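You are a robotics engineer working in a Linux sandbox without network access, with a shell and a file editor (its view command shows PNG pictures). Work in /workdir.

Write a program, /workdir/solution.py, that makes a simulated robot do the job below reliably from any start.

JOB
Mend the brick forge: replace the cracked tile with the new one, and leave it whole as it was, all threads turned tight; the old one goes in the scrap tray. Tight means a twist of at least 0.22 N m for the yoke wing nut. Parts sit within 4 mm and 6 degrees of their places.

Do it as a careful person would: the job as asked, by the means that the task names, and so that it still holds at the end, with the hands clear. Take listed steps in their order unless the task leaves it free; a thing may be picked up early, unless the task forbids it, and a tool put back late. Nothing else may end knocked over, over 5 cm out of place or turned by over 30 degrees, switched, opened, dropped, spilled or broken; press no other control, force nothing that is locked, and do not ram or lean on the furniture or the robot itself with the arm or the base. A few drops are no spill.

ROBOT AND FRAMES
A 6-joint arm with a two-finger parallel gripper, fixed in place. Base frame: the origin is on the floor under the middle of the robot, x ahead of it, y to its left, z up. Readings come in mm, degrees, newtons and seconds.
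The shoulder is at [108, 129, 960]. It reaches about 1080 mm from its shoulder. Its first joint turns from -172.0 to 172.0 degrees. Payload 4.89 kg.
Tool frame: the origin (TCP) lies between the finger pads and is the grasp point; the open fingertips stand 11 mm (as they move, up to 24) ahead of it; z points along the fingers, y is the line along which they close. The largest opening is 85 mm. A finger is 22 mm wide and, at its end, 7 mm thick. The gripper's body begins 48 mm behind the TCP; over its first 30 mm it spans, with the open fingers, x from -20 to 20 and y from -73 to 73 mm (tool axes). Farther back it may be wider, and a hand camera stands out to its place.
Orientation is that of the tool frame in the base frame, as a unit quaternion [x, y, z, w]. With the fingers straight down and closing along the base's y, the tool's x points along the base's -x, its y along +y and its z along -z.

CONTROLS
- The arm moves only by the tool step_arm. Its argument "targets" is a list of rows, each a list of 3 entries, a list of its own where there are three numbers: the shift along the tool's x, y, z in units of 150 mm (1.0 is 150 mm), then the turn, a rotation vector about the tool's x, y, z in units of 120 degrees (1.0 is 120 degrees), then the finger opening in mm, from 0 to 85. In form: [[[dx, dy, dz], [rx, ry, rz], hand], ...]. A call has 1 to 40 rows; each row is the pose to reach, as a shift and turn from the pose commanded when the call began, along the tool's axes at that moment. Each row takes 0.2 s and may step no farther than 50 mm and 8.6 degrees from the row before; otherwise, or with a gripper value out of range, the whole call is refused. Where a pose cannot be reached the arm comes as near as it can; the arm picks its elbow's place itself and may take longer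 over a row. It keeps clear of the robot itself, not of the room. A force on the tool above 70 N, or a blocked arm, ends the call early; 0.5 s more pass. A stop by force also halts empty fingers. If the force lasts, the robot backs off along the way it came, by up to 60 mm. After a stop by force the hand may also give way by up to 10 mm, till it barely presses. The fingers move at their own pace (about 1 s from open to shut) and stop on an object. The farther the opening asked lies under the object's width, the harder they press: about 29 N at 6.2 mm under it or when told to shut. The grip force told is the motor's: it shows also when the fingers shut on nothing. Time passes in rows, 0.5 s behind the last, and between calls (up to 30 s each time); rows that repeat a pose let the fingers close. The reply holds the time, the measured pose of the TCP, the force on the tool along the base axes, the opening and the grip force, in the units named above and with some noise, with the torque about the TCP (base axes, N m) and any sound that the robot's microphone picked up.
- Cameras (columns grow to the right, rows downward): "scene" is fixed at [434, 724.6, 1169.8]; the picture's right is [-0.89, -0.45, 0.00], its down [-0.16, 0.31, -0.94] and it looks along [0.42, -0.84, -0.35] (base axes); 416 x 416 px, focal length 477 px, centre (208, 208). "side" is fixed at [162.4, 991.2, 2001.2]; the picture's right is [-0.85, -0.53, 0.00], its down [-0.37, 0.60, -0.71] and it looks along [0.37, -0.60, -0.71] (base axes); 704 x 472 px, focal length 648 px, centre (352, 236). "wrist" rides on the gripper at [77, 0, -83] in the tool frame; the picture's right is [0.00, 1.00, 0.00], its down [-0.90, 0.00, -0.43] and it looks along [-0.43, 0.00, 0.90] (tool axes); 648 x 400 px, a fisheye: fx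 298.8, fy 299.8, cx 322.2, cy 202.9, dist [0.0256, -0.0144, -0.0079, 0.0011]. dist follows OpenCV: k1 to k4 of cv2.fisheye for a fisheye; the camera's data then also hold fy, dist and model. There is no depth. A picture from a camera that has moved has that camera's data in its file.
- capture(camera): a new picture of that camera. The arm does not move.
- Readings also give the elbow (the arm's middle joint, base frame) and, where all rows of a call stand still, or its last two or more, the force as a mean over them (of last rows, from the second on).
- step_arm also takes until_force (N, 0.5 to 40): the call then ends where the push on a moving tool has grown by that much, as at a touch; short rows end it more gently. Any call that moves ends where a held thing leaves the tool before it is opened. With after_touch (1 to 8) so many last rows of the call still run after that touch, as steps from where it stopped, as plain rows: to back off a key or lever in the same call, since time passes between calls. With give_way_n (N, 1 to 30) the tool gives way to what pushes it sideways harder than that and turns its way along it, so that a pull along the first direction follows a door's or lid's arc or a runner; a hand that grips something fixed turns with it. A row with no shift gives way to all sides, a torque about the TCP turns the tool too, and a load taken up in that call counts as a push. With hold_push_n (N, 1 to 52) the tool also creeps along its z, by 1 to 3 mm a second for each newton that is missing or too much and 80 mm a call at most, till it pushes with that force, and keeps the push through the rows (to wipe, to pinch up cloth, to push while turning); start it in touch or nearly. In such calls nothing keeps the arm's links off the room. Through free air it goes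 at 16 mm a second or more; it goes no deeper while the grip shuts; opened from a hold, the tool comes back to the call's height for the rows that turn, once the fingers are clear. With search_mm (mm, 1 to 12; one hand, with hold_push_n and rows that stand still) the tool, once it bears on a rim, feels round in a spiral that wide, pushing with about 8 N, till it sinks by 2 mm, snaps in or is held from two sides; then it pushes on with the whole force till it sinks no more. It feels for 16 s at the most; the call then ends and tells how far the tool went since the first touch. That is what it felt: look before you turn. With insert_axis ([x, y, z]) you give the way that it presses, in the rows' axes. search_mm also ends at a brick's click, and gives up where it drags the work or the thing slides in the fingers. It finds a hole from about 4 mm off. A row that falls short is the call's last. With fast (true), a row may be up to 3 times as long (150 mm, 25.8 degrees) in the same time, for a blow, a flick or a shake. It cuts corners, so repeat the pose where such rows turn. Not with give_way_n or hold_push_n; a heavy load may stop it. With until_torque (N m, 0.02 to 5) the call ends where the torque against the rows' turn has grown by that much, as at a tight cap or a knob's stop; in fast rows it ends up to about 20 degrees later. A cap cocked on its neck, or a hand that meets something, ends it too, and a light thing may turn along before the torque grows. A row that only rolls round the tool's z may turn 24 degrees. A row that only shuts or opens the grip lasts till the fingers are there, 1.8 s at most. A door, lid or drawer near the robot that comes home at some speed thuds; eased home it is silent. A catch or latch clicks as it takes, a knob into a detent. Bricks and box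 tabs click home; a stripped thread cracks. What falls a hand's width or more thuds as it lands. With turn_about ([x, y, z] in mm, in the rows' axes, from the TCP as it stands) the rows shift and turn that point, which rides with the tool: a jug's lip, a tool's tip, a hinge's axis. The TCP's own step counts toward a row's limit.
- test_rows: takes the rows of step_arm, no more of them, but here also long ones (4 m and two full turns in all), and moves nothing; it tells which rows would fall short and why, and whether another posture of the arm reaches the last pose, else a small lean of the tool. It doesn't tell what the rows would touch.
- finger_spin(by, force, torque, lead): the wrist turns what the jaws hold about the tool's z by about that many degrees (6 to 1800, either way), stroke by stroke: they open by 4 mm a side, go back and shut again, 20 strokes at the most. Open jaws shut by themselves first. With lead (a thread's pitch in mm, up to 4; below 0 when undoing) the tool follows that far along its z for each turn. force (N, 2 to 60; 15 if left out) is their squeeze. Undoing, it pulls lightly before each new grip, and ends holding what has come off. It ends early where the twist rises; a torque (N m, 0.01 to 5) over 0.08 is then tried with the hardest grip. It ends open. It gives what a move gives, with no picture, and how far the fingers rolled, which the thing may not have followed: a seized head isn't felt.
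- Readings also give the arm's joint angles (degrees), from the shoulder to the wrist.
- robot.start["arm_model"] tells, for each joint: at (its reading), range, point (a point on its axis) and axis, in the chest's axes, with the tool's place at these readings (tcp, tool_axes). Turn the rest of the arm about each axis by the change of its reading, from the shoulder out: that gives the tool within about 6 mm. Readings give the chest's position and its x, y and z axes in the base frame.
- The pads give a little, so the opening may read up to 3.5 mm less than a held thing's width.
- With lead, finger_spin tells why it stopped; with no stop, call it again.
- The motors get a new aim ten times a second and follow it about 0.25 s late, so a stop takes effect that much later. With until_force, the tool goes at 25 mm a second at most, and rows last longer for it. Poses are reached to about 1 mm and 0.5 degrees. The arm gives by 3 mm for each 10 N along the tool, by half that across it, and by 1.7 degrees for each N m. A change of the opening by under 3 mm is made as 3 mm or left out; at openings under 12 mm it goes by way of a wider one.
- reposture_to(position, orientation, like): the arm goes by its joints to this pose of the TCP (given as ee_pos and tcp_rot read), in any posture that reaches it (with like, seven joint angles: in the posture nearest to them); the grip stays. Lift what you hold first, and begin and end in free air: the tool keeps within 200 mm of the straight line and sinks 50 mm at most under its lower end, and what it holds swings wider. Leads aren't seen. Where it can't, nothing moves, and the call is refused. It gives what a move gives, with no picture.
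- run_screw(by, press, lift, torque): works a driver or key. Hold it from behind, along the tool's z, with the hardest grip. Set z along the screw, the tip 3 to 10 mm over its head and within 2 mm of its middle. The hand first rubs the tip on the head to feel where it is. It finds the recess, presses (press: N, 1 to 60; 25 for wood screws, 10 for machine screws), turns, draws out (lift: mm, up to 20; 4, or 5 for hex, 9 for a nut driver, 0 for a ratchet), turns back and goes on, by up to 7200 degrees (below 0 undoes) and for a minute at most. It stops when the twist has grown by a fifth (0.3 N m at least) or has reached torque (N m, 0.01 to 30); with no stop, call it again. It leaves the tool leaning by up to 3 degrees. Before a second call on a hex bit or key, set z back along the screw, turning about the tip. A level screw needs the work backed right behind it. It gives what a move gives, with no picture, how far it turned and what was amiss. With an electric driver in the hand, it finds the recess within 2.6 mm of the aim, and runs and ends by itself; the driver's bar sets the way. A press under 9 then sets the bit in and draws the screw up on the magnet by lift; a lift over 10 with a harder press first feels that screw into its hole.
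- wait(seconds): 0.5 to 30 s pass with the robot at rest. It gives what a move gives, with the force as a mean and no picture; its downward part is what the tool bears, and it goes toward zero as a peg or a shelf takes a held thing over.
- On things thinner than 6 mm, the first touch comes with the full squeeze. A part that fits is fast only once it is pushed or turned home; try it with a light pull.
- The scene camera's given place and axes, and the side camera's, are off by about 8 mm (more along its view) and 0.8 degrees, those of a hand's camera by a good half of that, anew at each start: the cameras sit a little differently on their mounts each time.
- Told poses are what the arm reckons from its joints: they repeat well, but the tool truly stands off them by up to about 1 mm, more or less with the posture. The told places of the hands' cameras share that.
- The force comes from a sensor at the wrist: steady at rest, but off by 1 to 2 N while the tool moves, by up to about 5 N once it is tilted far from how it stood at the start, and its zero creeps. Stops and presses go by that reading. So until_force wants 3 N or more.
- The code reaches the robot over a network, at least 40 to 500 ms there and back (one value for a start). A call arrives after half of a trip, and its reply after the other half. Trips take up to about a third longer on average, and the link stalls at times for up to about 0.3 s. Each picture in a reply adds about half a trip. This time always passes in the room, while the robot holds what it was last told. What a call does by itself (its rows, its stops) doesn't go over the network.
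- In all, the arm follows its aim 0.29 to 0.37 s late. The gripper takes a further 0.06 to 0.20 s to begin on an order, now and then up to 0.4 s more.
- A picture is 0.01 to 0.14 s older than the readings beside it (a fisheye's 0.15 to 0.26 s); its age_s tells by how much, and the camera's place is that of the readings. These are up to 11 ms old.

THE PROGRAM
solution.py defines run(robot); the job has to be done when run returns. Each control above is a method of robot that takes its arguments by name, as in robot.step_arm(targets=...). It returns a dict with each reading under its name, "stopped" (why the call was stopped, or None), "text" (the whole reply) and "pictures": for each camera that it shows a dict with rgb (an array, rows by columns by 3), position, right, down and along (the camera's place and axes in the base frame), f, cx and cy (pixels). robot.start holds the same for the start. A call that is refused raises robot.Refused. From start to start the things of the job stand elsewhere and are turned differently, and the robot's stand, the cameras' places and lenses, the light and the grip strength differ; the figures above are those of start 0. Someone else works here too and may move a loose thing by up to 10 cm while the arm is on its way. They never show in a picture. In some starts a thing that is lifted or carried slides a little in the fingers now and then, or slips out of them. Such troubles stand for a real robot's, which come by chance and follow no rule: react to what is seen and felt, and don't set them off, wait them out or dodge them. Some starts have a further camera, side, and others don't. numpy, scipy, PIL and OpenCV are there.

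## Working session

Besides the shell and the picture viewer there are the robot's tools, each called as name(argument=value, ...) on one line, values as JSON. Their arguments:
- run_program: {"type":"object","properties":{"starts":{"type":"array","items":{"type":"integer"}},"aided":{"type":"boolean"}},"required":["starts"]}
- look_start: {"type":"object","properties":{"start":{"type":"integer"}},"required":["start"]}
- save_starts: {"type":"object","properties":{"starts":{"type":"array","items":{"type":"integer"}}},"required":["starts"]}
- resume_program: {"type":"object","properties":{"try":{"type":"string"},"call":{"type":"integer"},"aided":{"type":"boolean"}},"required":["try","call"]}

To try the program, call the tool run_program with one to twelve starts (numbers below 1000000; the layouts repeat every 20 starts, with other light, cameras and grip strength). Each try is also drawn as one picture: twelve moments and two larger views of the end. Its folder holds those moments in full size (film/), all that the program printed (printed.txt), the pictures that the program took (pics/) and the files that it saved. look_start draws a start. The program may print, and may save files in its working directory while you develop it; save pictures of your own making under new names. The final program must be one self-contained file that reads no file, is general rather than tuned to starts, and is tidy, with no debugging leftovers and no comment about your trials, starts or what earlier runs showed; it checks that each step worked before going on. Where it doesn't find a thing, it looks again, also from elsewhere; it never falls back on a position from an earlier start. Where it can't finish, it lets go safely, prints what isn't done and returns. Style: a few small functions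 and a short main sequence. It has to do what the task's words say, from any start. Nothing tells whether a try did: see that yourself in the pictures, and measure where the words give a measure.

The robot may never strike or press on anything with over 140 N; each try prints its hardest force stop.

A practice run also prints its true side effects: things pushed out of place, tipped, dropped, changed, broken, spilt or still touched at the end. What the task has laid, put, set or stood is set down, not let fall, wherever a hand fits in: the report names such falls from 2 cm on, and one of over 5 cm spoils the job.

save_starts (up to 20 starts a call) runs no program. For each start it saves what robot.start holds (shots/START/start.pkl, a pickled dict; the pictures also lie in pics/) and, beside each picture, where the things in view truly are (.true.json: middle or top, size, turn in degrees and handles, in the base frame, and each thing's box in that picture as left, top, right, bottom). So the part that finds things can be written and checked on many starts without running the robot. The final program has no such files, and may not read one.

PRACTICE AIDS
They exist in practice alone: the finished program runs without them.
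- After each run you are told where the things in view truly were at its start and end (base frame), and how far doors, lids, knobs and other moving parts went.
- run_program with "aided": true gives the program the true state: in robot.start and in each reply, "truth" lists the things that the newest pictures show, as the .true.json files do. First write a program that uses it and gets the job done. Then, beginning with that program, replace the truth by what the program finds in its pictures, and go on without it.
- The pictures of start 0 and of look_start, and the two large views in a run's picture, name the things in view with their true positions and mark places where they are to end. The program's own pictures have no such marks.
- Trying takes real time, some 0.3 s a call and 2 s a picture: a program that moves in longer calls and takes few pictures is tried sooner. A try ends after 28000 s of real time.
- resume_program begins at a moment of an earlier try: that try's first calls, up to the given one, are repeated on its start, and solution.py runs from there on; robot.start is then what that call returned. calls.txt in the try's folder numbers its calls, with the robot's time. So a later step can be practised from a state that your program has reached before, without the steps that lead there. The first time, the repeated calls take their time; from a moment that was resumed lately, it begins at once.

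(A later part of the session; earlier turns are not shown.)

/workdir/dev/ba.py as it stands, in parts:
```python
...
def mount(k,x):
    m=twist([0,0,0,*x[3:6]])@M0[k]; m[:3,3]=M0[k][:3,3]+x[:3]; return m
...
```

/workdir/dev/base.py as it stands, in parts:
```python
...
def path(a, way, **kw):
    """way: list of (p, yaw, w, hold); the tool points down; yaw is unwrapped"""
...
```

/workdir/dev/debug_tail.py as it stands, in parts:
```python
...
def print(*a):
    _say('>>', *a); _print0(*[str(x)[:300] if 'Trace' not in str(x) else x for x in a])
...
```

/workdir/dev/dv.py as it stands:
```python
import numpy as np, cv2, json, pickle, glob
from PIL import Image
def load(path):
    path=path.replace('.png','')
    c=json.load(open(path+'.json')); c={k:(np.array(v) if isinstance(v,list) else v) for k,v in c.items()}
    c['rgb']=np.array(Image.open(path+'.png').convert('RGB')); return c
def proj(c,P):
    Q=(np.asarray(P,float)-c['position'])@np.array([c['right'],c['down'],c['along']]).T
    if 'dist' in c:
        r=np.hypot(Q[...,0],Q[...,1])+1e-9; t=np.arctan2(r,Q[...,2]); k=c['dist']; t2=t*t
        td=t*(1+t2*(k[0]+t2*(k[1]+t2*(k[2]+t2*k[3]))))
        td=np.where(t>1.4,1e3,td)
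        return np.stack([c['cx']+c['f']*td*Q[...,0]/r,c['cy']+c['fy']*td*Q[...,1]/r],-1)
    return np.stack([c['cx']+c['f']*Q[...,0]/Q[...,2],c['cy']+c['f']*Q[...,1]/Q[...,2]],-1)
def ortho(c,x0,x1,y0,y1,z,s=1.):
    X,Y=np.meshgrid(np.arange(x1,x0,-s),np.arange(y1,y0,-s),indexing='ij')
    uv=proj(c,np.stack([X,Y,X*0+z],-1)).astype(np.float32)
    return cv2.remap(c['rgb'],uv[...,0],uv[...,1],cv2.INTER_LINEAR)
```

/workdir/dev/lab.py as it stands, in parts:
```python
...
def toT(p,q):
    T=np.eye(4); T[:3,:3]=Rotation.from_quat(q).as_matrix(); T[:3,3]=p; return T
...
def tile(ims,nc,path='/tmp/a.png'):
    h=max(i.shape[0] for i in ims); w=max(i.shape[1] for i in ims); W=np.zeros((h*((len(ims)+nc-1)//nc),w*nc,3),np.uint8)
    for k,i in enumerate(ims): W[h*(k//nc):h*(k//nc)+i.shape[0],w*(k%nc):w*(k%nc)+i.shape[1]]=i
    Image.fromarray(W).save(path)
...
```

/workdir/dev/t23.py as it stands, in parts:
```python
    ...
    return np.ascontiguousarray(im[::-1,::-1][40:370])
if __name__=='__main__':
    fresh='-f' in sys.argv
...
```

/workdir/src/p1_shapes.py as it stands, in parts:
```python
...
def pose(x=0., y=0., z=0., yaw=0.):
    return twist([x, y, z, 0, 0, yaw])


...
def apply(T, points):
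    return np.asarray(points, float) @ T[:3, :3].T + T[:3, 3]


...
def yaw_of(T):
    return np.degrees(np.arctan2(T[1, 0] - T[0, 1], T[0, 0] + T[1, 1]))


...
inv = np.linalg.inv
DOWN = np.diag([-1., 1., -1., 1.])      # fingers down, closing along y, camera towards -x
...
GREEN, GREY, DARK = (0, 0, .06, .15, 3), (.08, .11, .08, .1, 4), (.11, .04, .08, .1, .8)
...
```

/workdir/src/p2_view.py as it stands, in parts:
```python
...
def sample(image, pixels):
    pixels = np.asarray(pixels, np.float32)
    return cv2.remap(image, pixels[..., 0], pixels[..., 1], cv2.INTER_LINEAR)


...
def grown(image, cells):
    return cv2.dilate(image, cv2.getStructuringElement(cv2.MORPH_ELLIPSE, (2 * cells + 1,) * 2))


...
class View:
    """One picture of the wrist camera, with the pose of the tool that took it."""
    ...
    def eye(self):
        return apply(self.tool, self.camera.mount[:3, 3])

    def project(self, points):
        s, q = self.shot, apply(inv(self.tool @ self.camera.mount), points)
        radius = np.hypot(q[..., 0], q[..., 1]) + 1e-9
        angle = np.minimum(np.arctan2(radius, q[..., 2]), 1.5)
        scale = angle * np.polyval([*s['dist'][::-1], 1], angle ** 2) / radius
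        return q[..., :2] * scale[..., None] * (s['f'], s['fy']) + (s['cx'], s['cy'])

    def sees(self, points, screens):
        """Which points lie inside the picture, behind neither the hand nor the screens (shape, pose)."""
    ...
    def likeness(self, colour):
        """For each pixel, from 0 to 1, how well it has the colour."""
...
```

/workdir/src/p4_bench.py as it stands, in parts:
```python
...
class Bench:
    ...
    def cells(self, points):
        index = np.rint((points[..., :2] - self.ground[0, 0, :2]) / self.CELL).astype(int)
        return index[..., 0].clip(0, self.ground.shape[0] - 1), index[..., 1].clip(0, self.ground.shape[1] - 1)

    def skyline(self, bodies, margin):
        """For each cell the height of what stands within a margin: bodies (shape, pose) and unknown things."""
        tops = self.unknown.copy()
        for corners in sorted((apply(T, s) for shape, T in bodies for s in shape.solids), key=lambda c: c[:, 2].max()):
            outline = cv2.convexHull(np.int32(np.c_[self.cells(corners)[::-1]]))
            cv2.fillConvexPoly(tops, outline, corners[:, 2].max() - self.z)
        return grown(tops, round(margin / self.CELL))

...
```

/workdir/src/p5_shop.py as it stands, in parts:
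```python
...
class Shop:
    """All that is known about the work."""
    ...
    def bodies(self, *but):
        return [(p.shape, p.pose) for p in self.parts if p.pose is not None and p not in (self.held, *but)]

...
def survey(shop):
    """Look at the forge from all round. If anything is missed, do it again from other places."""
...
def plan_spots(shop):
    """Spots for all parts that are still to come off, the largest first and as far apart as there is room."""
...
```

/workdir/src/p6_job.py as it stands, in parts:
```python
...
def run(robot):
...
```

View /workdir/runs/021_start122/film.png

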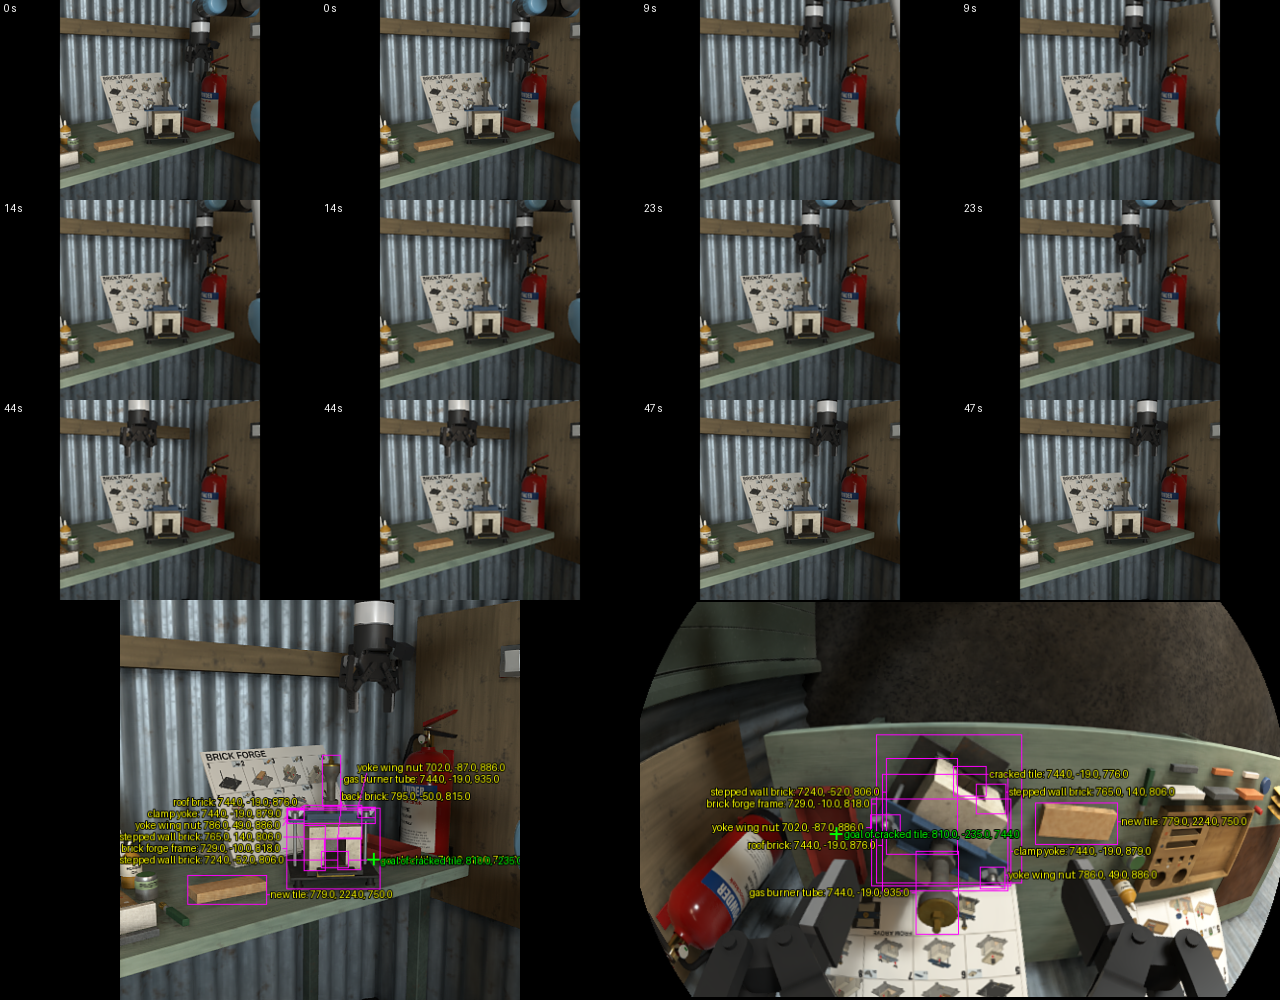

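View /workdir/runs/021_start123/film.png

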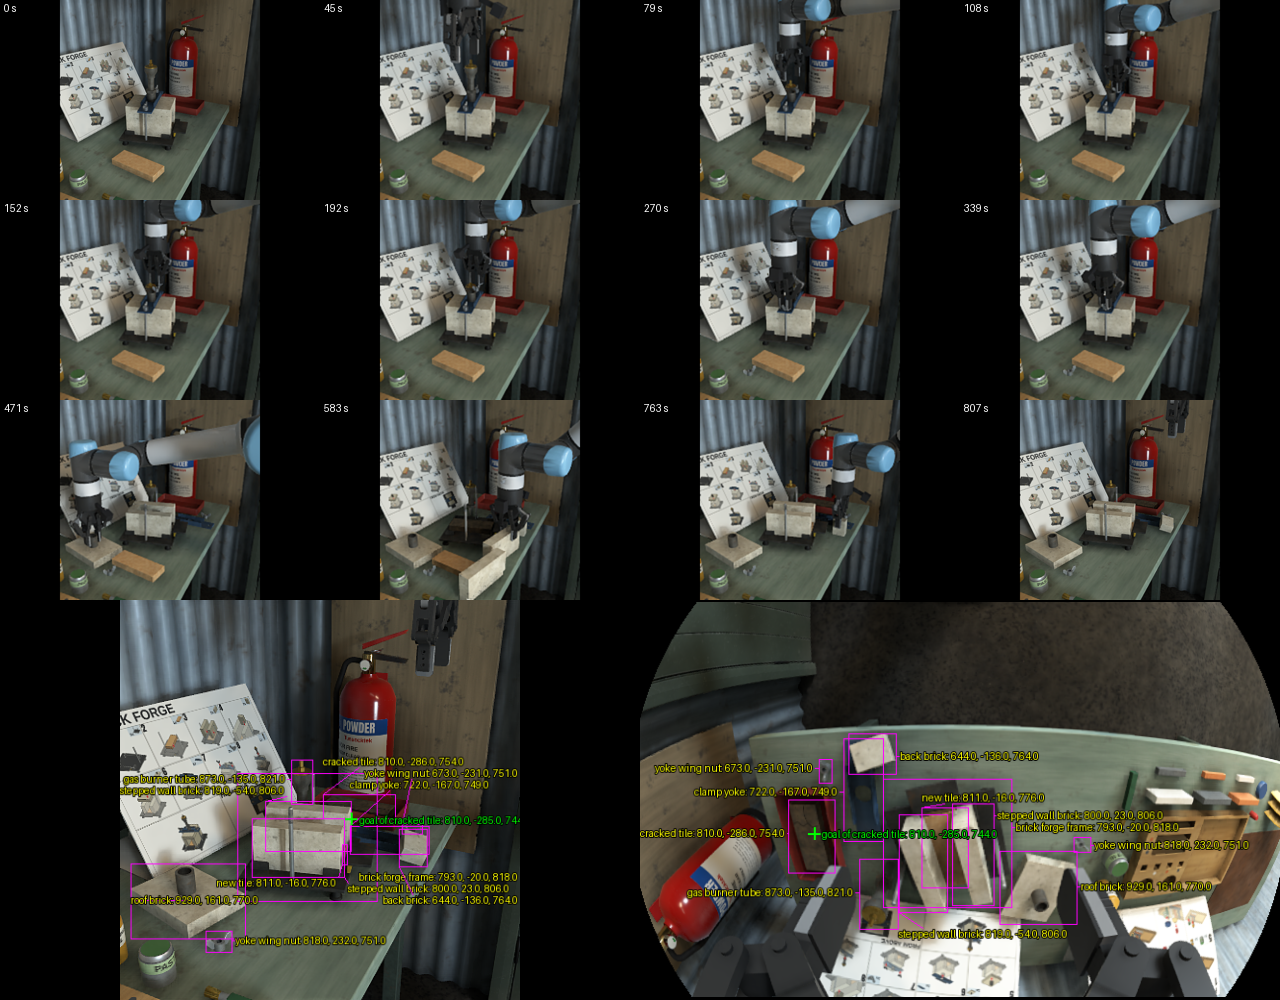

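```bash
cd /workdir && ls runs/021_start122 runs/021_start122/pics; cat runs/021_start122/calls.txt | cut -c1-200; ls dev; cat dev/lab.py; cat dev/debug_tail.py; ls src
```

```text
runs/021_start122:
calls.txt
film
film.png
pics
printed.txt
solution.py

runs/021_start122/pics:
000_scene.json
000_scene.png
000_side.json
000_side.png
000_wrist.json
000_wrist.png
002_wrist.json
002_wrist.png
005_wrist.json
005_wrist.png
008_wrist.json
008_wrist.png
010_wrist.json
010_wrist.png
013_wrist.json
013_wrist.png
015_wrist.json
015_wrist.png
1 2.6 s step_arm
2 2.6 s capture
3 8.7 s step_arm
4 8.8 s capture
5 14.2 s step_arm
6 14.3 s capture
7 17.5 s step_arm
8 17.6 s capture
9 22.8 s step_arm
10 22.9 s capture
11 26.3 s step_arm
12 26.3 s capture
13 44.4 s step_arm
14 46.8 s step_arm
ba.py
base.py
cal011.pkl
cal011b.pkl
cl.py
data15.pkl
debug_tail.py
dims.py
dv.py
ex1.py
ex2.py
ex3.py
ex4.py
ex5.py
ex6.py
ex7.py
ex8.py
ex9.py
fix15.pkl
fix15b.pkl
inject.py
lab.py
mont.py
old
resume.py
scenes15.pkl
show.py
slides.py
slips.py
t1.py
t10.py
t11.py
t12.py
t13.py
t14.py
t15.py
t16.py
t17.py
t18.py
t19.py
t2.py
t20.py
t21.py
t22.py
t23.py
t24.py
t25.py
t26.py
t27.py
t28.py
t29.py
t3.py
t30.py
t31.py
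t32.py
t33.py
t4.py
t5.py
t6.py
t7.py
t8.py
t9.py
tr.sh
import sys, json, glob, pickle, os, time
import numpy as np, cv2
from PIL import Image
for f in sorted(glob.glob('/workdir/src/p[0-9]*.py')): exec(compile(open(f).read(), f, 'exec'))
from dv import load
np.set_printoptions(precision=2,suppress=True,linewidth=220)
def toT(p,q):
    T=np.eye(4); T[:3,:3]=Rotation.from_quat(q).as_matrix(); T[:3,3]=p; return T
def survey_views(s):
    d=pickle.load(open(f'/workdir/shots/{s}/start.pkl','rb'))
    cam=Camera(d['pictures']['wrist'],toT(d['ee_pos'],d['tcp_rot']))
    log=pickle.load(open(f'/workdir/runs/011_start{s}/log.pkl','rb'))
    fs=sorted(glob.glob(f'/workdir/runs/011_start{s}/pics/*wrist.png'))[1:]
    views=[View(cam,load(f),toT(l[0],l[1]),l[2]) for l,f in zip(log,fs)]
    cam.balance(views[0])
    return cam,views,{t['name']:t for t in log[0][3]}
def draw(v,items,scale=3,crop=None,gain=1.,hand=False):
    im=np.clip(np.asarray(v.shot['rgb'],float)*gain,0,255).astype(np.uint8)
    im=cv2.resize(im,None,fx=scale,fy=scale,interpolation=cv2.INTER_CUBIC); allp=[]
    for i,(s,T) in enumerate(items):
        p,t,sil=v.outline(s,T,[o for j,o in enumerate(items) if j!=i])
        if not len(p): continue
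        px=v.project(apply(T,p)); allp.append(px)
        for q,b in zip(px,sil):
            cv2.circle(im,tuple(np.round((q+.5)*scale-.5).astype(int)),1 if scale>1.6 else 0,(255,0,255) if b else (0,255,255),-1)
    if hand:
        for s in v.hand.solids:
            h=Shape([s],spacing=2); px=v.project(apply(v.tool,h.points))
            for q in px: cv2.circle(im,tuple(np.round((q+.5)*scale-.5).astype(int)),0,(255,255,0),-1)
    if crop is True and allp:
        a=np.vstack(allp); crop=(*(a.min(0)-15).clip(0),*(a.max(0)+15))
    if crop is not None and crop is not True:
        x0,y0,x1,y1=[int(c*scale) for c in crop]; im=im[y0:y1,x0:x1]
    return im
def tile(ims,nc,path='/tmp/a.png'):
    h=max(i.shape[0] for i in ims); w=max(i.shape[1] for i in ims); W=np.zeros((h*((len(ims)+nc-1)//nc),w*nc,3),np.uint8)
    for k,i in enumerate(ims): W[h*(k//nc):h*(k//nc)+i.shape[0],w*(k%nc):w*(k%nc)+i.shape[1]]=i
    Image.fromarray(W).save(path)
STARTS=[0,1,2,3,4,5,7,10,12,13,14,19]
class Run:
    def __init__(self,name):
        self.dir=glob.glob(f'/workdir/runs/{name}')[0]; self.L=pickle.load(open(self.dir+'/log.pkl','rb'))
        self.s=int(self.dir.split('start')[-1]); self.fs=sorted(glob.glob(self.dir+'/pics/*wrist.png'))
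        self.fs=self.fs[len(self.fs)-len(self.L['looks']):]
    def at(self,p,after=False):
        """shop and view at picture p (1-based); after: state at the next look"""
        l=self.L['looks'][p-1]; st=self.L['looks'][min(p,len(self.fs)-1)] if after else l
        class R: pass
        r=R(); shot=load(self.fs[p-1]); r.start=dict(pictures={'wrist':shot},ee_pos=l['tool'][:3,3],tcp_rot=Rotation.from_matrix(l['tool'][:3,:3]).as_quat(),gripper_width=l['width'])
        shop=Shop(r); last=self.L['looks'][-1]; shop.arm.camera.mount=last['mount']; shop.arm.camera.tint=last['tint']
        for q in shop.parts:
            q.pose,q.seated,q.spot,q.seat=st['poses'][q.name]
            if q.name==l['held']: shop.held=q
        shop.hold=st['hold']
        if self.L['bench']: shop.bench=Bench.__new__(Bench); shop.bench.__dict__.update(self.L['bench'])
        shop.P={q.name:q for q in shop.parts}
        return shop,View(shop.arm.camera,shot,l['tool'],l['width'])


# ======== development only ========
import pickle as _pk, time as _time, traceback as _tb
_L = {'looks': [], 'calls': [], 'fits': []}
_S = {}
np.set_printoptions(precision=1, suppress=True, linewidth=200)
def _state(shop):
    return {'poses': {p.name: (p.pose, p.seated, p.spot, p.seat) for p in shop.parts}, 'held': shop.held and shop.held.name, 'hold': shop.hold,
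            'mount': shop.arm.camera.mount, 'tint': shop.arm.camera.tint, 'aim': shop.arm.aim, 'opening': shop.arm.opening}
def _say(*a):
    with open('trace.txt', 'a') as f: _print0(f"[{_S['shop'].arm.reply['time']:.0f}s c{len(_L['calls'])} p{len(_L['looks'])}]", *a, file=f)
_print0 = print
def print(*a):
    _say('>>', *a); _print0(*[str(x)[:300] if 'Trace' not in str(x) else x for x in a])
_look0, _send0, _init0 = Arm.look, Arm.send, Shop.__init__
def _init(self, robot):
    _init0(self, robot); _S['shop'] = self
def _look(self):
    v = _look0(self)
    _L['calls'].append(('look',))
    _L['looks'].append(dict(tool=v.tool, width=self.width, truth=self.reply.get('truth'), call=len(_L['calls']), **_state(_S['shop'])))
    return v
def _send(self, rows, **stops):
    done = _send0(self, rows, **stops); r = self.reply
    _L['calls'].append(('move', len(rows), stops, rows[-1], self.tool, self.width, r['contact_force'], r['ft_torque'], r['stopped'], r['text'], r['time']))
    if (not done and not stops) or 'thud' in r['text'] or 'crack' in r['text'].replace('cracked tile', ''): _say('!!', r['stopped'], '|', r['text'][:260].replace('\n', ' '))
    return done
Arm.look, Arm.send, Shop.__init__ = _look, _send, _init
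_fit0, _hover0 = fit, hover
def fit(*a, **k):
    r = _fit0(*a, **k); _S.setdefault('scores', []).append(round(r[1], 2)); return r
def hover(*a):
    _S['scores'] = []; return _hover0(*a)
_refine0 = refine
def refine(view, part, guess, screens, *a, **k):
    T, s = _refine0(view, part, guess, screens, *a, **k)
    _L['fits'].append((len(_L['looks']), part.name, guess, T, s))
    return T, s
def _wrap(name, show):
    f = globals()[name]
    def g(*a, **k):
        n = len(_L['fits']); shop = a[0]; before = _state(shop)
        r = f(*a, **k)
        text = show(shop, a[1:], r, _L['fits'][n:], before)
        if text: _say(text)
        return r
    g.__name__ = name; globals()[name] = g
def _d(A, B): return untwist(inv(A) @ B)[[0, 1, 2, 5]]
def _fits(fits): return ' '.join(f"{n.split()[-1]}:{s:.2f}" for _, n, _, _, s in fits)
def _show_sight(shop, a, r, fits, b):
    p = a[0]
    return f"see {p.name} {'' if r else 'NO '}{_fits(fits)} moved{_d(b['poses'][p.name][0], p.pose)}" + (f" seat{_d(shop.seat(p), p.pose)} frame{_d(b['poses']['frame'][0], shop.frame.pose)}" if p.seated else '')
_wrap('sight', _show_sight)
_wrap('hover', lambda shop, a, r, fits, b: f"hover {shop.held.name} {np.array(_S['scores']) * 100} hold{untwist(shop.hold @ shop.held.grip)}")
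_wrap('follow_frame', lambda shop, a, r, fits, b: shop.held and f"  {_fits(fits)}{_d(b['poses']['frame'][0], shop.frame.pose)}")
_wrap('lower', lambda shop, a, r, fits, b: f"  lower {r:.1f} off{_d(a[0], shop.arm.tool @ shop.hold)} F{np.array(shop.arm.reply['contact_force'])}")
_wrap('survey', lambda shop, a, r, fits, b: f"survey forge {shop.frame.pose[:3, 3]} {yaw_of(shop.frame.pose):.1f} mount {shop.arm.camera.mount[:3, 3]} tile {shop.new_tile.pose[:2, 3]} tray {shop.tray.pose[:2, 3]}")
_wrap('unscrew', lambda shop, a, r, fits, b: f"unscrewed, w {shop.arm.width}")
_wrap('tighten', lambda shop, a, r, fits, b: f"tight {shop.arm.reply['ft_torque']} rise {rise(shop, a[0]):.2f}")
_wrap('lifts', lambda shop, a, r, fits, b: f"  lifts {r}")
_attempt0 = attempt
def attempt(shop, step, part):
    if _S.get('skip', 0) > 0:
        _S['skip'] -= 1; _L.setdefault('steps', []).append(None); return
    _L.setdefault('steps', []).append((len(_L['calls']), part.name, step.__name__, _state(shop)))
    _attempt0(shop, step, part)
    if _S.get('stop') == len(_L['steps']) - 1: raise Trouble('test stop')
_run0 = run
def run(robot):
    try:
        _run0(robot)
    except Exception:
        print(_tb.format_exc()[-1500:])
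    finally:
        b = _S['shop'].bench
        _L['bench'] = b and b.__dict__
        _pk.dump(_L, open('log.pkl', 'wb'))
p1_shapes.py
p2_view.py
p3_arm.py
p4_bench.py
p5_shop.py
p6_job.py
```

```bash
cd /workdir/dev && cat dv.py | head -30; cat ../runs/021_start122/pics/002_wrist.json; cat > t34.py <<'EOF'
from lab import *
def replay(run):
    fs=sorted(glob.glob(f'/workdir/runs/{run}/pics/*wrist.png'))
    shots=[load(f) for f in fs]
    told=np.eye(4)
    class R: pass
    s0=shots[0]
    def camT(s):
        T=np.eye(4); T[:3,:3]=Rotation.from_matrix(np.c_[s['right'],s['down'],s['along']]).as_matrix(); T[:3,3]=s['position']; return T
    return shots,camT
EOF
cat ../runs/021_start122/pics/000_wrist.json; grep -n "start" ../runs/021_start123/calls.txt | head; sed -n 370,403p ../runs/021_start123/calls.txt | tr '\n' ';'
```

```text
import numpy as np, cv2, json, pickle, glob
from PIL import Image
def load(path):
    path=path.replace('.png','')
    c=json.load(open(path+'.json')); c={k:(np.array(v) if isinstance(v,list) else v) for k,v in c.items()}
    c['rgb']=np.array(Image.open(path+'.png').convert('RGB')); return c
def proj(c,P):
    Q=(np.asarray(P,float)-c['position'])@np.array([c['right'],c['down'],c['along']]).T
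    if 'dist' in c:
        r=np.hypot(Q[...,0],Q[...,1])+1e-9; t=np.arctan2(r,Q[...,2]); k=c['dist']; t2=t*t
        td=t*(1+t2*(k[0]+t2*(k[1]+t2*(k[2]+t2*k[3]))))
        td=np.where(t>1.4,1e3,td)
        return np.stack([c['cx']+c['f']*td*Q[...,0]/r,c['cy']+c['fy']*td*Q[...,1]/r],-1)
    return np.stack([c['cx']+c['f']*Q[...,0]/Q[...,2],c['cy']+c['f']*Q[...,1]/Q[...,2]],-1)
def ortho(c,x0,x1,y0,y1,z,s=1.):
    X,Y=np.meshgrid(np.arange(x1,x0,-s),np.arange(y1,y0,-s),indexing='ij')
    uv=proj(c,np.stack([X,Y,X*0+z],-1)).astype(np.float32)
    return cv2.remap(c['rgb'],uv[...,0],uv[...,1],cv2.INTER_LINEAR)
{"position": [582.6, 60.5, 1204.6], "right": [0.0004, 1.0, -0.0005], "down": [0.9026, -0.0001, 0.4304], "along": [0.4304, -0.0006, -0.9026], "f": 298.8, "cx": 322.2, "cy": 202.9, "fy": 299.8, "dist": [0.0256, -0.0144, -0.0079, 0.0011], "model": "fisheye", "age_s": 0.208}{"position": [546.8, -102.6, 1138.4], "right": [0.0007, 1.0, -0.0007], "down": [0.9027, -0.0004, 0.4304], "along": [0.4304, -0.0009, -0.9027], "f": 298.8, "cx": 322.2, "cy": 202.9, "fy": 299.8, "dist": [0.0256, -0.0144, -0.0079, 0.0011], "model": "fisheye", "age_s": 0.222}370 748.9 s step_arm;371 750.9 s step_arm;372 751.0 s capture;373 752.1 s step_arm;374 754.8 s step_arm;375 754.9 s capture;376 756.7 s step_arm;377 757.7 s step_arm;378 759.7 s step_arm;379 759.8 s capture;380 763.1 s step_arm;381 764.9 s step_arm;382 766.3 s step_arm;383 768.2 s step_arm;384 769.6 s step_arm;385 771.4 s step_arm;386 772.7 s step_arm;387 773.7 s step_arm;388 775.5 s step_arm;389 775.6 s capture;390 778.9 s step_arm;391 781.0 s step_arm;392 781.1 s capture;393 784.5 s step_arm;394 786.7 s step_arm;395 786.8 s capture;396 790.4 s step_arm;397 793.2 s step_arm;398 793.3 s capture;399 796.8 s step_arm;400 799.2 s step_arm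;401 799.3 s capture;402 803.3 s step_arm;403 806.5 s step_arm;
```

save_starts(starts=[122,123])

```text
shots/122: start.pkl, pics/000_scene.true.json, pics/000_wrist.true.json, pics/000_side.true.json
shots/123: start.pkl, pics/000_scene.true.json, pics/000_wrist.true.json, pics/000_side.true.json
```

```bash
cd /workdir/dev && cat > t34.py <<'EOF'
from lab import *
def camT(s):
    T=np.eye(4); T[:3,:3]=Rotation.from_matrix(np.c_[s['right'],s['down'],s['along']]).as_matrix(); T[:3,3]=s['position']; return T
def replay(run):
    """survey of a clean run, from its pictures"""
    s=int(run.split('start')[-1])
    fs=sorted(glob.glob(f'/workdir/runs/{run}/pics/*wrist.png'))
    first=load(fs[0]); mount=camT(first); mount=DOWN@pose(*-mount[:3,3])@mount; mount[:3,3]=(77,0,-83)
    p=f'/workdir/shots/{s}/start.pkl'
    if os.path.exists(p):
        d=pickle.load(open(p,'rb')); mount=inv(toT(d['ee_pos'],d['tcp_rot']))@camT(d['pictures']['wrist'])
    class R: pass
    r=R(); T=camT(first)@inv(mount); r.start=dict(pictures={'wrist':first},ee_pos=T[:3,3],tcp_rot=Rotation.from_matrix(T[:3,:3]).as_quat(),gripper_width=85.)
    shop=Shop(r); it=iter(fs[1:]); shop.views=[]
    shop.arm.move=lambda *a,**k: True
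    def look():
        shot=load(next(it)); v=View(shop.arm.camera,shot,camT(shot)@inv(mount),85.); shop.views.append(v); return v
    shop.arm.look=look
    survey(shop)
    return shop
def mapim(shop):
    b=shop.bench; ims=[]
    im=np.zeros((*b.clear.shape,3),np.uint8); im[b.clear]=(0,160,0); im[b.unknown>0]=(120,0,0); im[shop.bench.skyline(shop.bodies(),0)*(b.unknown==0)>0]=(200,200,200)
    for p in shop.parts:
        if p.spot is not None:
            for s in p.shape.solids:
                cv2.fillConvexPoly(im,cv2.convexHull(np.int32(np.c_[b.cells(apply(p.spot,s))[::-1]])),(255,255,0))
    return im
if __name__=='__main__':
    shop=replay(sys.argv[1]); print(shop.frame.pose[:3,3],yaw_of(shop.frame.pose),shop.tray.pose[:3,3],shop.new_tile.pose[:3,3],shop.arm.camera.tint)
    t=time.time()
    try: plan_spots(shop)
    except Trouble as e: print(e)
    print(time.time()-t)
    b=shop.bench
    ims=[mapim(shop)]+[np.uint8(sample(v.rgb,v.project(b.ground))*np.where(sample(v.likeness(GREEN),v.project(b.ground))>.3,1.5,.8)[...,None].clip(0,255)).clip(0,255) for v in shop.views]
    tile([cv2.resize(i[::-1,::-1],None,fx=1.6,fy=1.6,interpolation=0) for i in ims],3)
EOF
python3 t34.py 021_start122
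```

```text
[743.98 -18.77 740.2 ] -31.71483426545191 [ 809.35 -234.27  740.19] [779.4  227.31 740.19] [-0.04 -0.18]
there is no room for the parts on the bench
4.35870623588562
```

View /tmp/a.png

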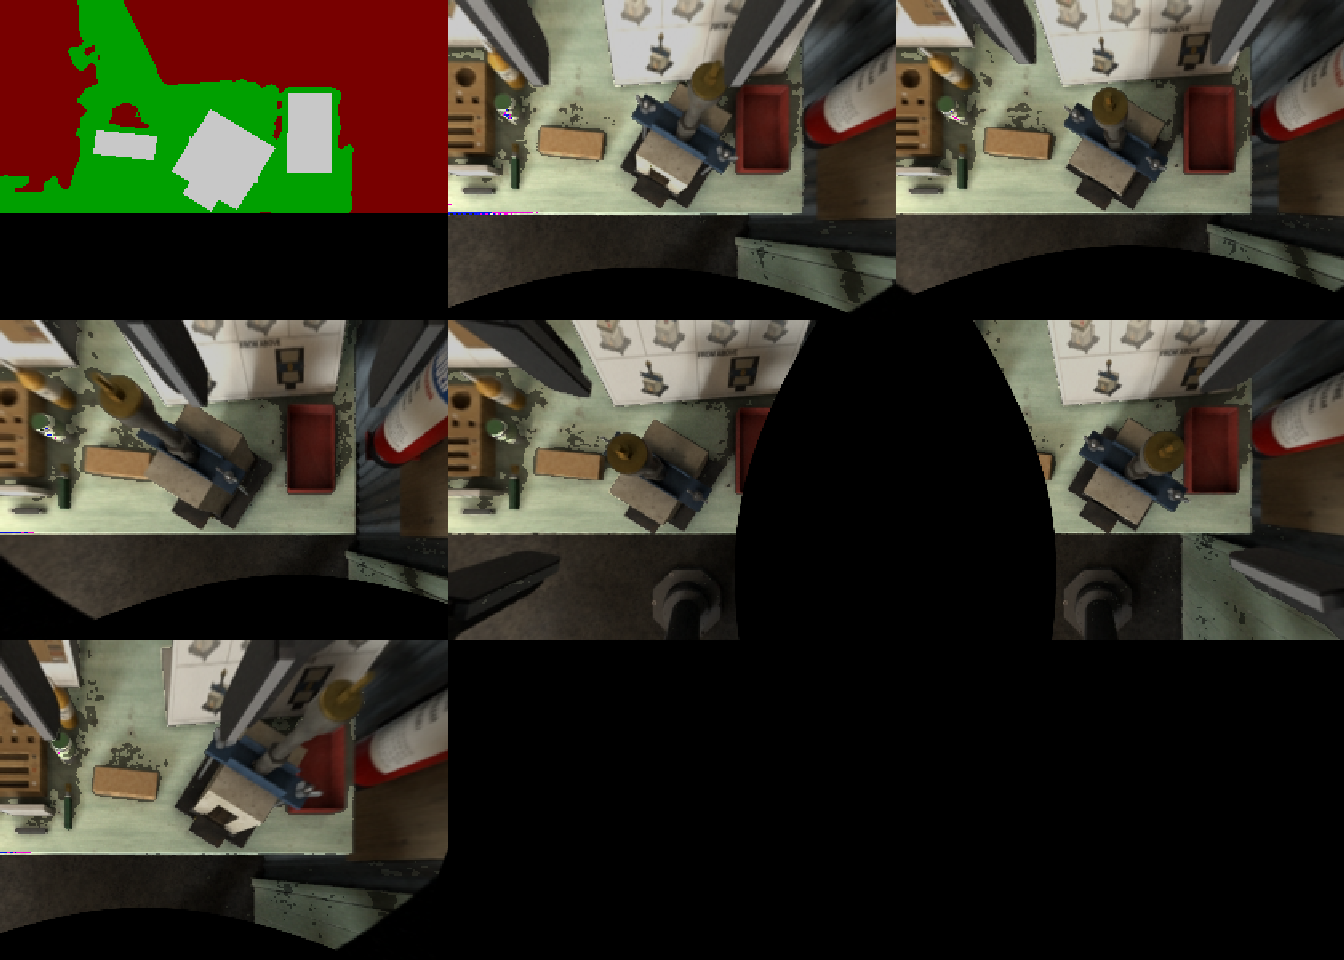

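```bash
cd /workdir/dev && nproc && ls ../runs | sed 's/_start.*//' | uniq -c | tr '\n' ' '; cat > t35.py <<'EOF'
from t34 import *
from multiprocessing import Pool
def one(run):
    try:
        shop=replay(run)
    except Exception as e:
        return run,None
    b=shop.bench; V=shop.views[-6:]
    hidden=[~v.sees(b.ground,[(v.hand,v.tool),*shop.bodies()]) for v in V]
    out=dict(hue=np.array([sample(v.hue,v.project(b.ground))-shop.arm.camera.tint for v in V],np.float16),
      rgb=np.array([sample(v.rgb,v.project(b.ground)) for v in V]).clip(0,255).astype(np.uint8),hidden=np.array(hidden),clear=b.clear,tint=shop.arm.camera.tint,ground=b.ground[0,0])
    shop.arm.__dict__.pop('move'); shop.arm.__dict__.pop('look'); shop.arm.robot=None
    for v in shop.views: v.rgb=v.hue=v.tones=None
    out['shop']=shop
    pickle.dump(out,open(f'/tmp/maps/{run}.pkl','wb'))
    return run,b.clear.sum()
if __name__=='__main__':
    os.makedirs('/tmp/maps',exist_ok=True)
    runs=[os.path.basename(r) for k in ('016','017','018','019','020','021') for r in sorted(glob.glob(f'/workdir/runs/{k}_*'))]
    with Pool(4) as p: res=p.map(one,runs,1)
    for r,a in sorted(res,key=lambda x:int(x[0].split('start')[1])%20): print(int(r.split('start')[1])%20,r,a,end=' | ')
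EOF
OMP_NUM_THREADS=1 timeout 570 python3 t35.py 2>&1 | tail -5
```

```text
2
      1 002       1 003       1 004       1 005       1 006       1 007       1 008       1 009       1 010      12 011       3 012       3 013       4 014       2 015      12 016      12 017      12 018      12 019      12 020      12 021 
```

```bash
cd /workdir/dev && ls /tmp/maps | wc -l; free -g; ps aux | grep t35 | head -3; ls -la /tmp/maps | head -5
```

```text
56
               total        used        free      shared  buff/cache   available
Mem:               3           0           2           0           1           3
Swap:              0           0           0
agent     7254  0.0  0.0   4320  2664 ?        S    15:14   0:00 grep t35
total 566504
drwxr-xr-x 2 agent agent     4096 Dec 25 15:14 .
drwxrwxrwt 5 root  root      4096 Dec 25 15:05 ..
-rw-r--r-- 1 agent agent 10358775 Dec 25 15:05 016_start1.pkl
-rw-r--r-- 1 agent agent 10358775 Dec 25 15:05 016_start11.pkl
```

```bash
cd /workdir/dev && cat > t35b.py <<'EOF'
from t35 import *
runs=[os.path.basename(r) for k in ('019','020','021') for r in sorted(glob.glob(f'/workdir/runs/{k}_*'))]
runs=[r for r in runs if not os.path.exists(f'/tmp/maps/{r}.pkl')]
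with Pool(2) as p: print(p.map(one,runs,1))
EOF
OMP_NUM_THREADS=1 timeout 570 python3 t35b.py 2>&1 | tail -5
```

```text
[('020_start108', np.int64(19695)), ('020_start109', np.int64(20913)), ('020_start110', np.int64(21136)), ('020_start111', np.int64(21017)), ('021_start112', np.int64(20219)), ('021_start113', np.int64(19086)), ('021_start114', np.int64(20712)), ('021_start115', np.int64(20383)), ('021_start116', np.int64(20479)), ('021_start117', np.int64(20254)), ('021_start118', np.int64(20991)), ('021_start119', np.int64(21313)), ('021_start120', np.int64(21402)), ('021_start121', np.int64(19337)), ('021_start122', np.int64(16017)), ('021_start123', np.int64(18027))]
```

```bash
cd /workdir/dev && cat > t36.py <<'EOF'
from t34 import *
import __main__
fs=sorted(glob.glob('/tmp/maps/*.pkl'),key=lambda f:(int(f.split('start')[1][:-4])%20,f))
for f in fs:
    d=pickle.load(open(f,'rb')); s=int(f.split('start')[1][:-4]); print(f"L{s%20} s{s} {d['clear'][~d['shop'].bench.front[:,0]].sum()} t{np.round(d['tint'],2)}",end=' | ')
d=pickle.load(open('/tmp/maps/021_start122.pkl','rb')); b=d['shop'].bench
print()
for name,(x,y) in dict(stain=(850,225),stain2=(855,200),lit=(690,150),lit2=(900,150),tray=(850,-165),shadow=(860,-100),front=(690,-200),paper=(990,20),far=(1000,260)).items():
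    i,j=b.cells(np.array([x,y,0.])); print(name,[ (np.round(np.float32(d['hue'][k,i-1:i+2,j-1:j+2]).mean((0,1)),3).tolist(),int(d['rgb'][k,i,j,1])) for k in range(6) if not d['hidden'][k,i,j]])
EOF
python3 t36.py
```

```text
L0 s20 20701 t[-0.09 -0.1 ] | L0 s40 21415 t[-0.1  -0.18] | L0 s60 21402 t[-0.12 -0.16] | L0 s100 21331 t[-0.1  -0.14] | L0 s120 21402 t[-0.26  0.04] | L1 s1 20393 t[-0.07 -0.14] | L1 s21 20240 t[-0.09 -0.13] | L1 s61 20139 t[-0.09 -0.1 ] | L1 s101 20157 t[-0.04 -0.19] | L1 s121 19337 t[-0.   -0.19] | L2 s2 18061 t[-0.03 -0.13] | L2 s42 17242 t[-0.05 -0.19] | L2 s62 18957 t[-0.12 -0.12] | L2 s102 17110 t[-0.04 -0.12] | L2 s122 16017 t[-0.04 -0.18] | L3 s23 20514 t[-0.05 -0.2 ] | L3 s43 19188 t[-0.07 -0.19] | L3 s63 18660 t[-0.09 -0.15] | L3 s103 20329 t[-0.01 -0.15] | L3 s123 18027 t[-0.06 -0.14] | L4 s44 18572 t[-0.15 -0.09] | L4 s64 20543 t[-0.14 -0.09] | L4 s104 20985 t[-0.07 -0.12] | L5 s25 22287 t[-0.1  -0.07] | L5 s45 21822 t[-0.08 -0.13] | L5 s65 22291 t[-0.07 -0.19] | L5 s105 22045 t[-0.03 -0.18] | L6 s6 19625 t[-0.05 -0.2 ] | L6 s46 20129 t[-0.05 -0.16] | L6 s66 20181 t[-0.01 -0.2 ] | L6 s106 19357 t[-0.13 -0.09] | L7 s7 22019 t[-0.1  -0.12] | L7 s47 21048 t[-0.1  -0.14] | L7 s67 21879 t[-0.12 -0.13] | L7 s107 21669 t[-0.06 -0.14] | L8 s8 20067 t[-0.07 -0.16] | L8 s48 19878 t[-0.13 -0.14] | L8 s68 19982 t[-0.08 -0.12] | L8 s108 19695 t[-0.05 -0.14] | L9 s9 21350 t[-0.06 -0.14] | L9 s49 20576 t[-0.1 -0.1] | L9 s69 19851 t[-0.13 -0.07] | L9 s109 20913 t[-0.02 -0.16] | L10 s30 21027 t[-0.06 -0.21] | L10 s30 21038 t[-0.06 -0.21] | L10 s110 21136 t[-0.1  -0.07] | L11 s11 20824 t[-0.05 -0.18] | L11 s51 20422 t[-0.09 -0.14] | L11 s111 21017 t[-0.07 -0.18] | L12 s32 20885 t[-0.09 -0.14] | L12 s72 20741 t[-0.02 -0.18] | L12 s112 20219 t[-0.07 -0.13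] | L13 s33 19545 t[-0.08 -0.16] | L13 s73 19801 t[-0.05 -0.14] | L13 s113 19086 t[-0.07 -0.13] | L14 s34 20804 t[ 0.03 -0.22] | L14 s114 20712 t[-0.07 -0.13] | L15 s15 21218 t[-0.09 -0.13] | L15 s15 21221 t[-0.09 -0.13] | L15 s115 20383 t[-0.07 -0.09] | L16 s16 20341 t[-0.07 -0.14] | L16 s36 19275 t[-0.09 -0.12] | L16 s116 20479 t[-0.08 -0.13] | L17 s37 20404 t[-0.08 -0.13] | L17 s117 20254 t[-0.1  -0.13] | L18 s18 21269 t[-0.08 -0.18] | L18 s58 21397 t[-0.06 -0.18] | L18 s118 20991 t[-0.03 -0.18] | L19 s19 20712 t[-0.07 -0.19] | L19 s19 20723 t[-0.07 -0.19] | L19 s59 20872 t[-0.09 -0.14] | L19 s119 21313 t[-0.02 -0.16] | 
stain [([0.04500000178813934, -0.06300000101327896], 90), ([0.041999999433755875, -0.06800000369548798], 82), ([0.0560000017285347, -0.06599999964237213], 81), ([0.035999998450279236, -0.0729999989271164], 82), ([0.03799999877810478, -0.06599999964237213], 79)]
stain2 [([0.029999999329447746, -0.05700000002980232], 95), ([0.029999999329447746, -0.057999998331069946], 89), ([0.014999999664723873, 0.014000000432133675], 86), ([0.029999999329447746, -0.05900000035762787], 84), ([0.03400000184774399, -0.06400000303983688], 81)]
lit [([0.006000000052154064, -0.007000000216066837], 132), ([0.010999999940395355, 0.0010000000474974513], 120), ([0.00800000037997961, -0.004000000189989805], 126), ([0.004000000189989805, -0.00800000037997961], 114), ([0.007000000216066837, -0.004000000189989805], 110)]
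lit2 [([-0.004000000189989805, -0.009999999776482582], 114), ([-0.004000000189989805, -0.013000000268220901], 103), ([-0.00800000037997961, -0.010999999940395355], 97), ([-0.006000000052154064, -0.014999999664723873], 96), ([-0.0010000000474974513, -0.009999999776482582], 94)]
tray [([0.15199999511241913, -0.05400000140070915], 89), ([0.07400000095367432, -0.041999999433755875], 31), ([0.07900000363588333, -0.03700000047683716], 33), ([0.11500000208616257, -0.04800000041723251], 30), ([0.17100000381469727, -0.33799999952316284], 34)]
shadow [([0.04399999976158142, -0.05400000140070915], 47), ([-0.020999999716877937, -0.03999999910593033], 52), ([-0.014000000432133675, -0.029999999329447746], 48)]
front [([0.00800000037997961, 0.00800000037997961], 95), ([0.019999999552965164, 0.00800000037997961], 87), ([0.014000000432133675, 0.010999999940395355], 89), ([0.017999999225139618, 0.020999999716877937], 84), ([0.019999999552965164, -0.0020000000949949026], 79)]
paper [([0.125, -0.020999999716877937], 146), ([0.11400000005960464, 0.006000000052154064], 183), ([0.0430000014603138, 0.11599999666213989], 111), ([0.11999999731779099, 0.0020000000949949026], 182), ([0.09600000083446503, 0.057999998331069946], 165)]
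far [([-0.0, -0.008999999612569809], 109), ([0.1340000033378601, -0.2329999953508377], 87), ([-0.003000000026077032, -0.019999999552965164], 93)]
```

```bash
cd /workdir/dev && cat > t37.py <<'EOF'
from t34 import *
def remap(d,colours):
    shop=d['shop']; b=shop.bench; bodies=shop.bodies()
    seen=np.array([grown(np.uint8(m),2)==0 for m in d['hidden']])
    L=[]
    for hue,rgb in zip(np.float32(d['hue']),d['rgb']):
        g=np.float32(rgb[...,1]); bench=np.median(g[(np.linalg.norm(hue,axis=2)<.04)&(g>30)])
        l=[((g/bench>c[3])&(g/bench<c[4]))/(1+(np.linalg.norm(hue-c[:2],axis=2)/c[2])**4) for c in colours]
        L.append(cv2.blur(np.float32(np.max(l,0)),(2,2)))
    green=seen.any(0)&(np.where(seen,L,1).min(0)>.3)
    b.unknown=np.zeros_like(b.unknown)
    clear=cv2.medianBlur(np.uint8(green|(b.skyline(bodies,16)>0)),5)
    edge=np.median(clear.argmax(0)[clear.sum(0)>40]); b.front=np.arange(len(clear))[:,None]<=edge
    labels=cv2.connectedComponents(np.uint8(clear&~b.front))[1]
    b.clear=labels==labels[b.cells(shop.frame.pose[:3,3])]
    depth=b.CELL*cv2.distanceTransform(np.uint8(~(b.clear|b.front)),cv2.DIST_L2,3); b.unknown=(105+1.5*depth)*(depth>0)
    return b.clear
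if __name__=='__main__':
    STAIN=(.04,-.06,.045,.15,1.1)
    fs=sorted(glob.glob('/tmp/maps/02*.pkl'),key=lambda f:(int(f.split('start')[1][:-4])%20,f))
    ims=[]
    for f in fs[int(sys.argv[1]):int(sys.argv[2])]:
        d=pickle.load(open(f,'rb')); a=remap(d,[GREEN]); c=remap(d,[GREEN,STAIN])
        im=np.uint8((np.float32(d['rgb'][1])*1.3).clip(0,255)); im[c&~a]=(255,0,255)
        im=cv2.resize(im[::-1,::-1][:140],None,fx=1.6,fy=1.6,interpolation=0); m=cv2.resize(np.uint8(c)[::-1,::-1][:140],None,fx=1.6,fy=1.6,interpolation=0)
        cv2.drawContours(im,cv2.findContours(m,cv2.RETR_LIST,1)[0],-1,(0,255,255),1); cv2.putText(im,f.split('start')[1][:-4],(4,14),0,.5,(255,255,0),1)
        ims.append(im)
    tile(ims,3)
EOF
python3 t37.py 0 12
```

```text
(no output)
```

View /tmp/a.png

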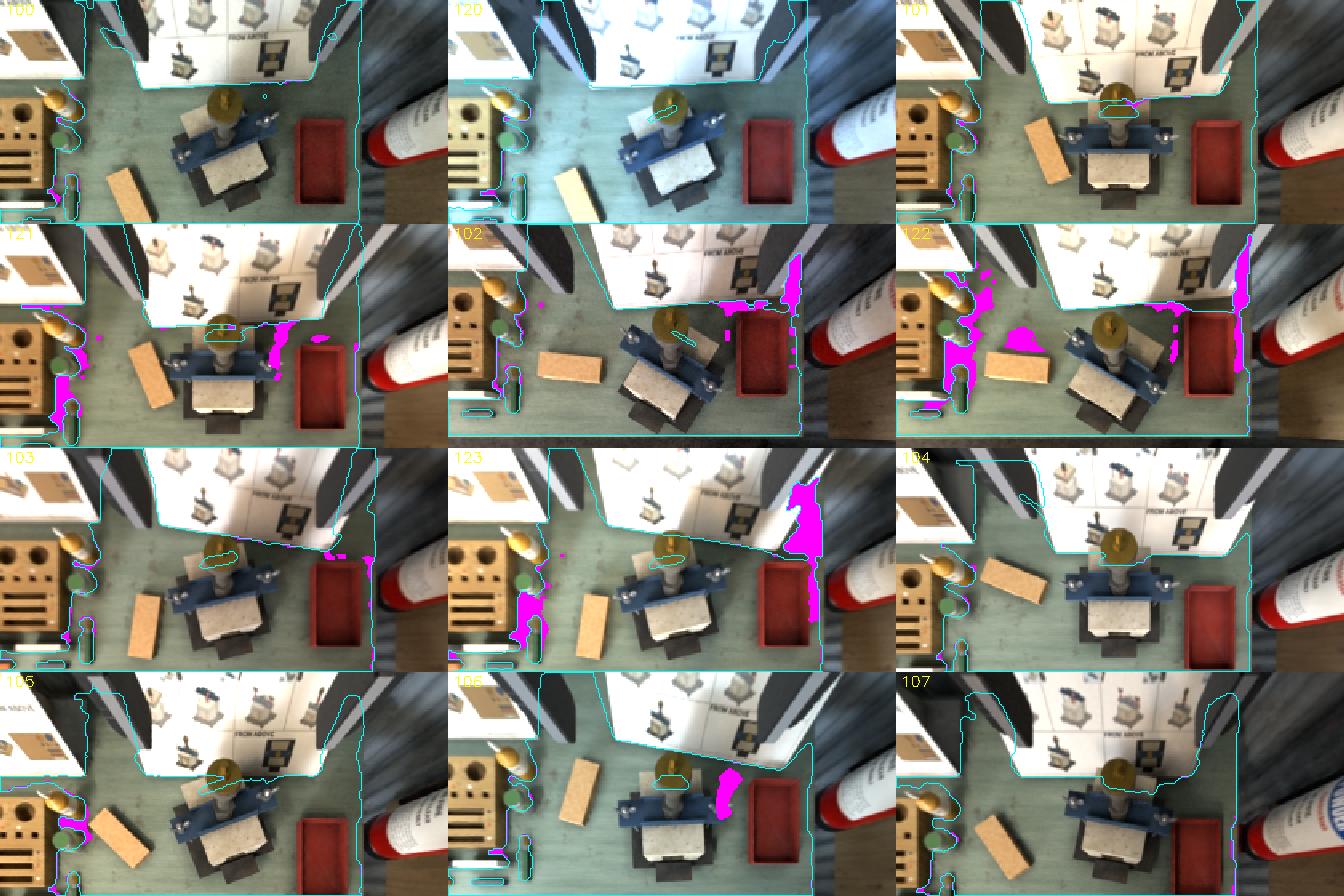

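```bash
cd /workdir/dev && python3 t37.py 12 24; cat > t38.py <<'EOF'
from t37 import *
import t34, lab
from multiprocessing import Pool
STAIN=(.04,-.06,.045,.15,1.1)
def one(f):
    d=pickle.load(open(f,'rb')); shop=d['shop']; out=[]
    for cs in ([GREEN],[GREEN,STAIN]):
        remap(d,cs); log=[]
        c0=lab.choose_spot
        def cs_(shop,part,spots,near,margin): log.append(margin); return c0(shop,part,spots,near,margin)
        lab.choose_spot=cs_
        try: plan_spots(shop); out.append(log[-1])
        except Trouble: out.append(None)
        lab.choose_spot=c0
    return int(f.split('start')[1][:-4]),out
if __name__=='__main__':
    fs=sorted(glob.glob('/tmp/maps/*.pkl'),key=lambda f:(int(f.split('start')[1][:-4])%20,f))
    with Pool(2) as p:
        for s,o in p.imap(one,fs): print(f'L{s%20} s{s} {o[0]}>{o[1]}',end=' | ',flush=True)
EOF
OMP_NUM_THREADS=1 timeout 560 python3 t38.py
```

```text
L0 s20 20>24 | L0 s40 20>20 | L0 s60 20>20 | L0 s100 20>20 | L0 s120 24>24 | L1 s1 20>20 | L1 s21 20>20 | L1 s61 16>16 | L1 s101 16>16 | L1 s121 12>16 | L2 s2 20>20 | L2 s42 4>16 | L2 s62 16>16 | L2 s102 12>12 | L2 s122 None>20 | L3 s23 20>24 | L3 s43 24>24 | L3 s63 12>20 | L3 s103 24>24 | L3 s123 12>24 | L4 s44 24>24 | L4 s64 24>24 | L4 s104 24>24 | L5 s25 24>24 | L5 s45 24>24 | L5 s65 24>24 | L5 s105 24>24 | L6 s6 20>20 | L6 s46 20>20 | L6 s66 20>20 | L6 s106 16>20 | L7 s7 24>24 | L7 s47 24>24 | L7 s67 24>24 | L7 s107 24>24 | L8 s8 24>24 | L8 s48 24>24 | L8 s68 24>24 | L8 s108 24>24 | L9 s9 24>24 | L9 s49 24>24 | L9 s69 24>24 | L9 s109 24>24 | L10 s30 24>24 | L10 s30 24>24 | L10 s110 24>24 | L11 s11 12>12 | L11 s51 12>12 | L11 s111 12>12 | L12 s32 20>20 | L12 s72 20>20 | L12 s112 12>20 | L13 s33 16>20 | L13 s73 16>20 | L13 s113 16>20 | L14 s34 24>24 | L14 s114 24>24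 | L15 s15 24>24 | L15 s15 24>24 | L15 s115 24>24 | L16 s16 24>24 | L16 s36 20>24 | L16 s116 24>24 | L17 s37 20>20 | L17 s117 20>20 | L18 s18 24>24 | L18 s58 24>24 | L18 s118 20>24 | L19 s19 16>16 | L19 s19 16>16 | L19 s59 16>16 | L19 s119 16>16 | 
```

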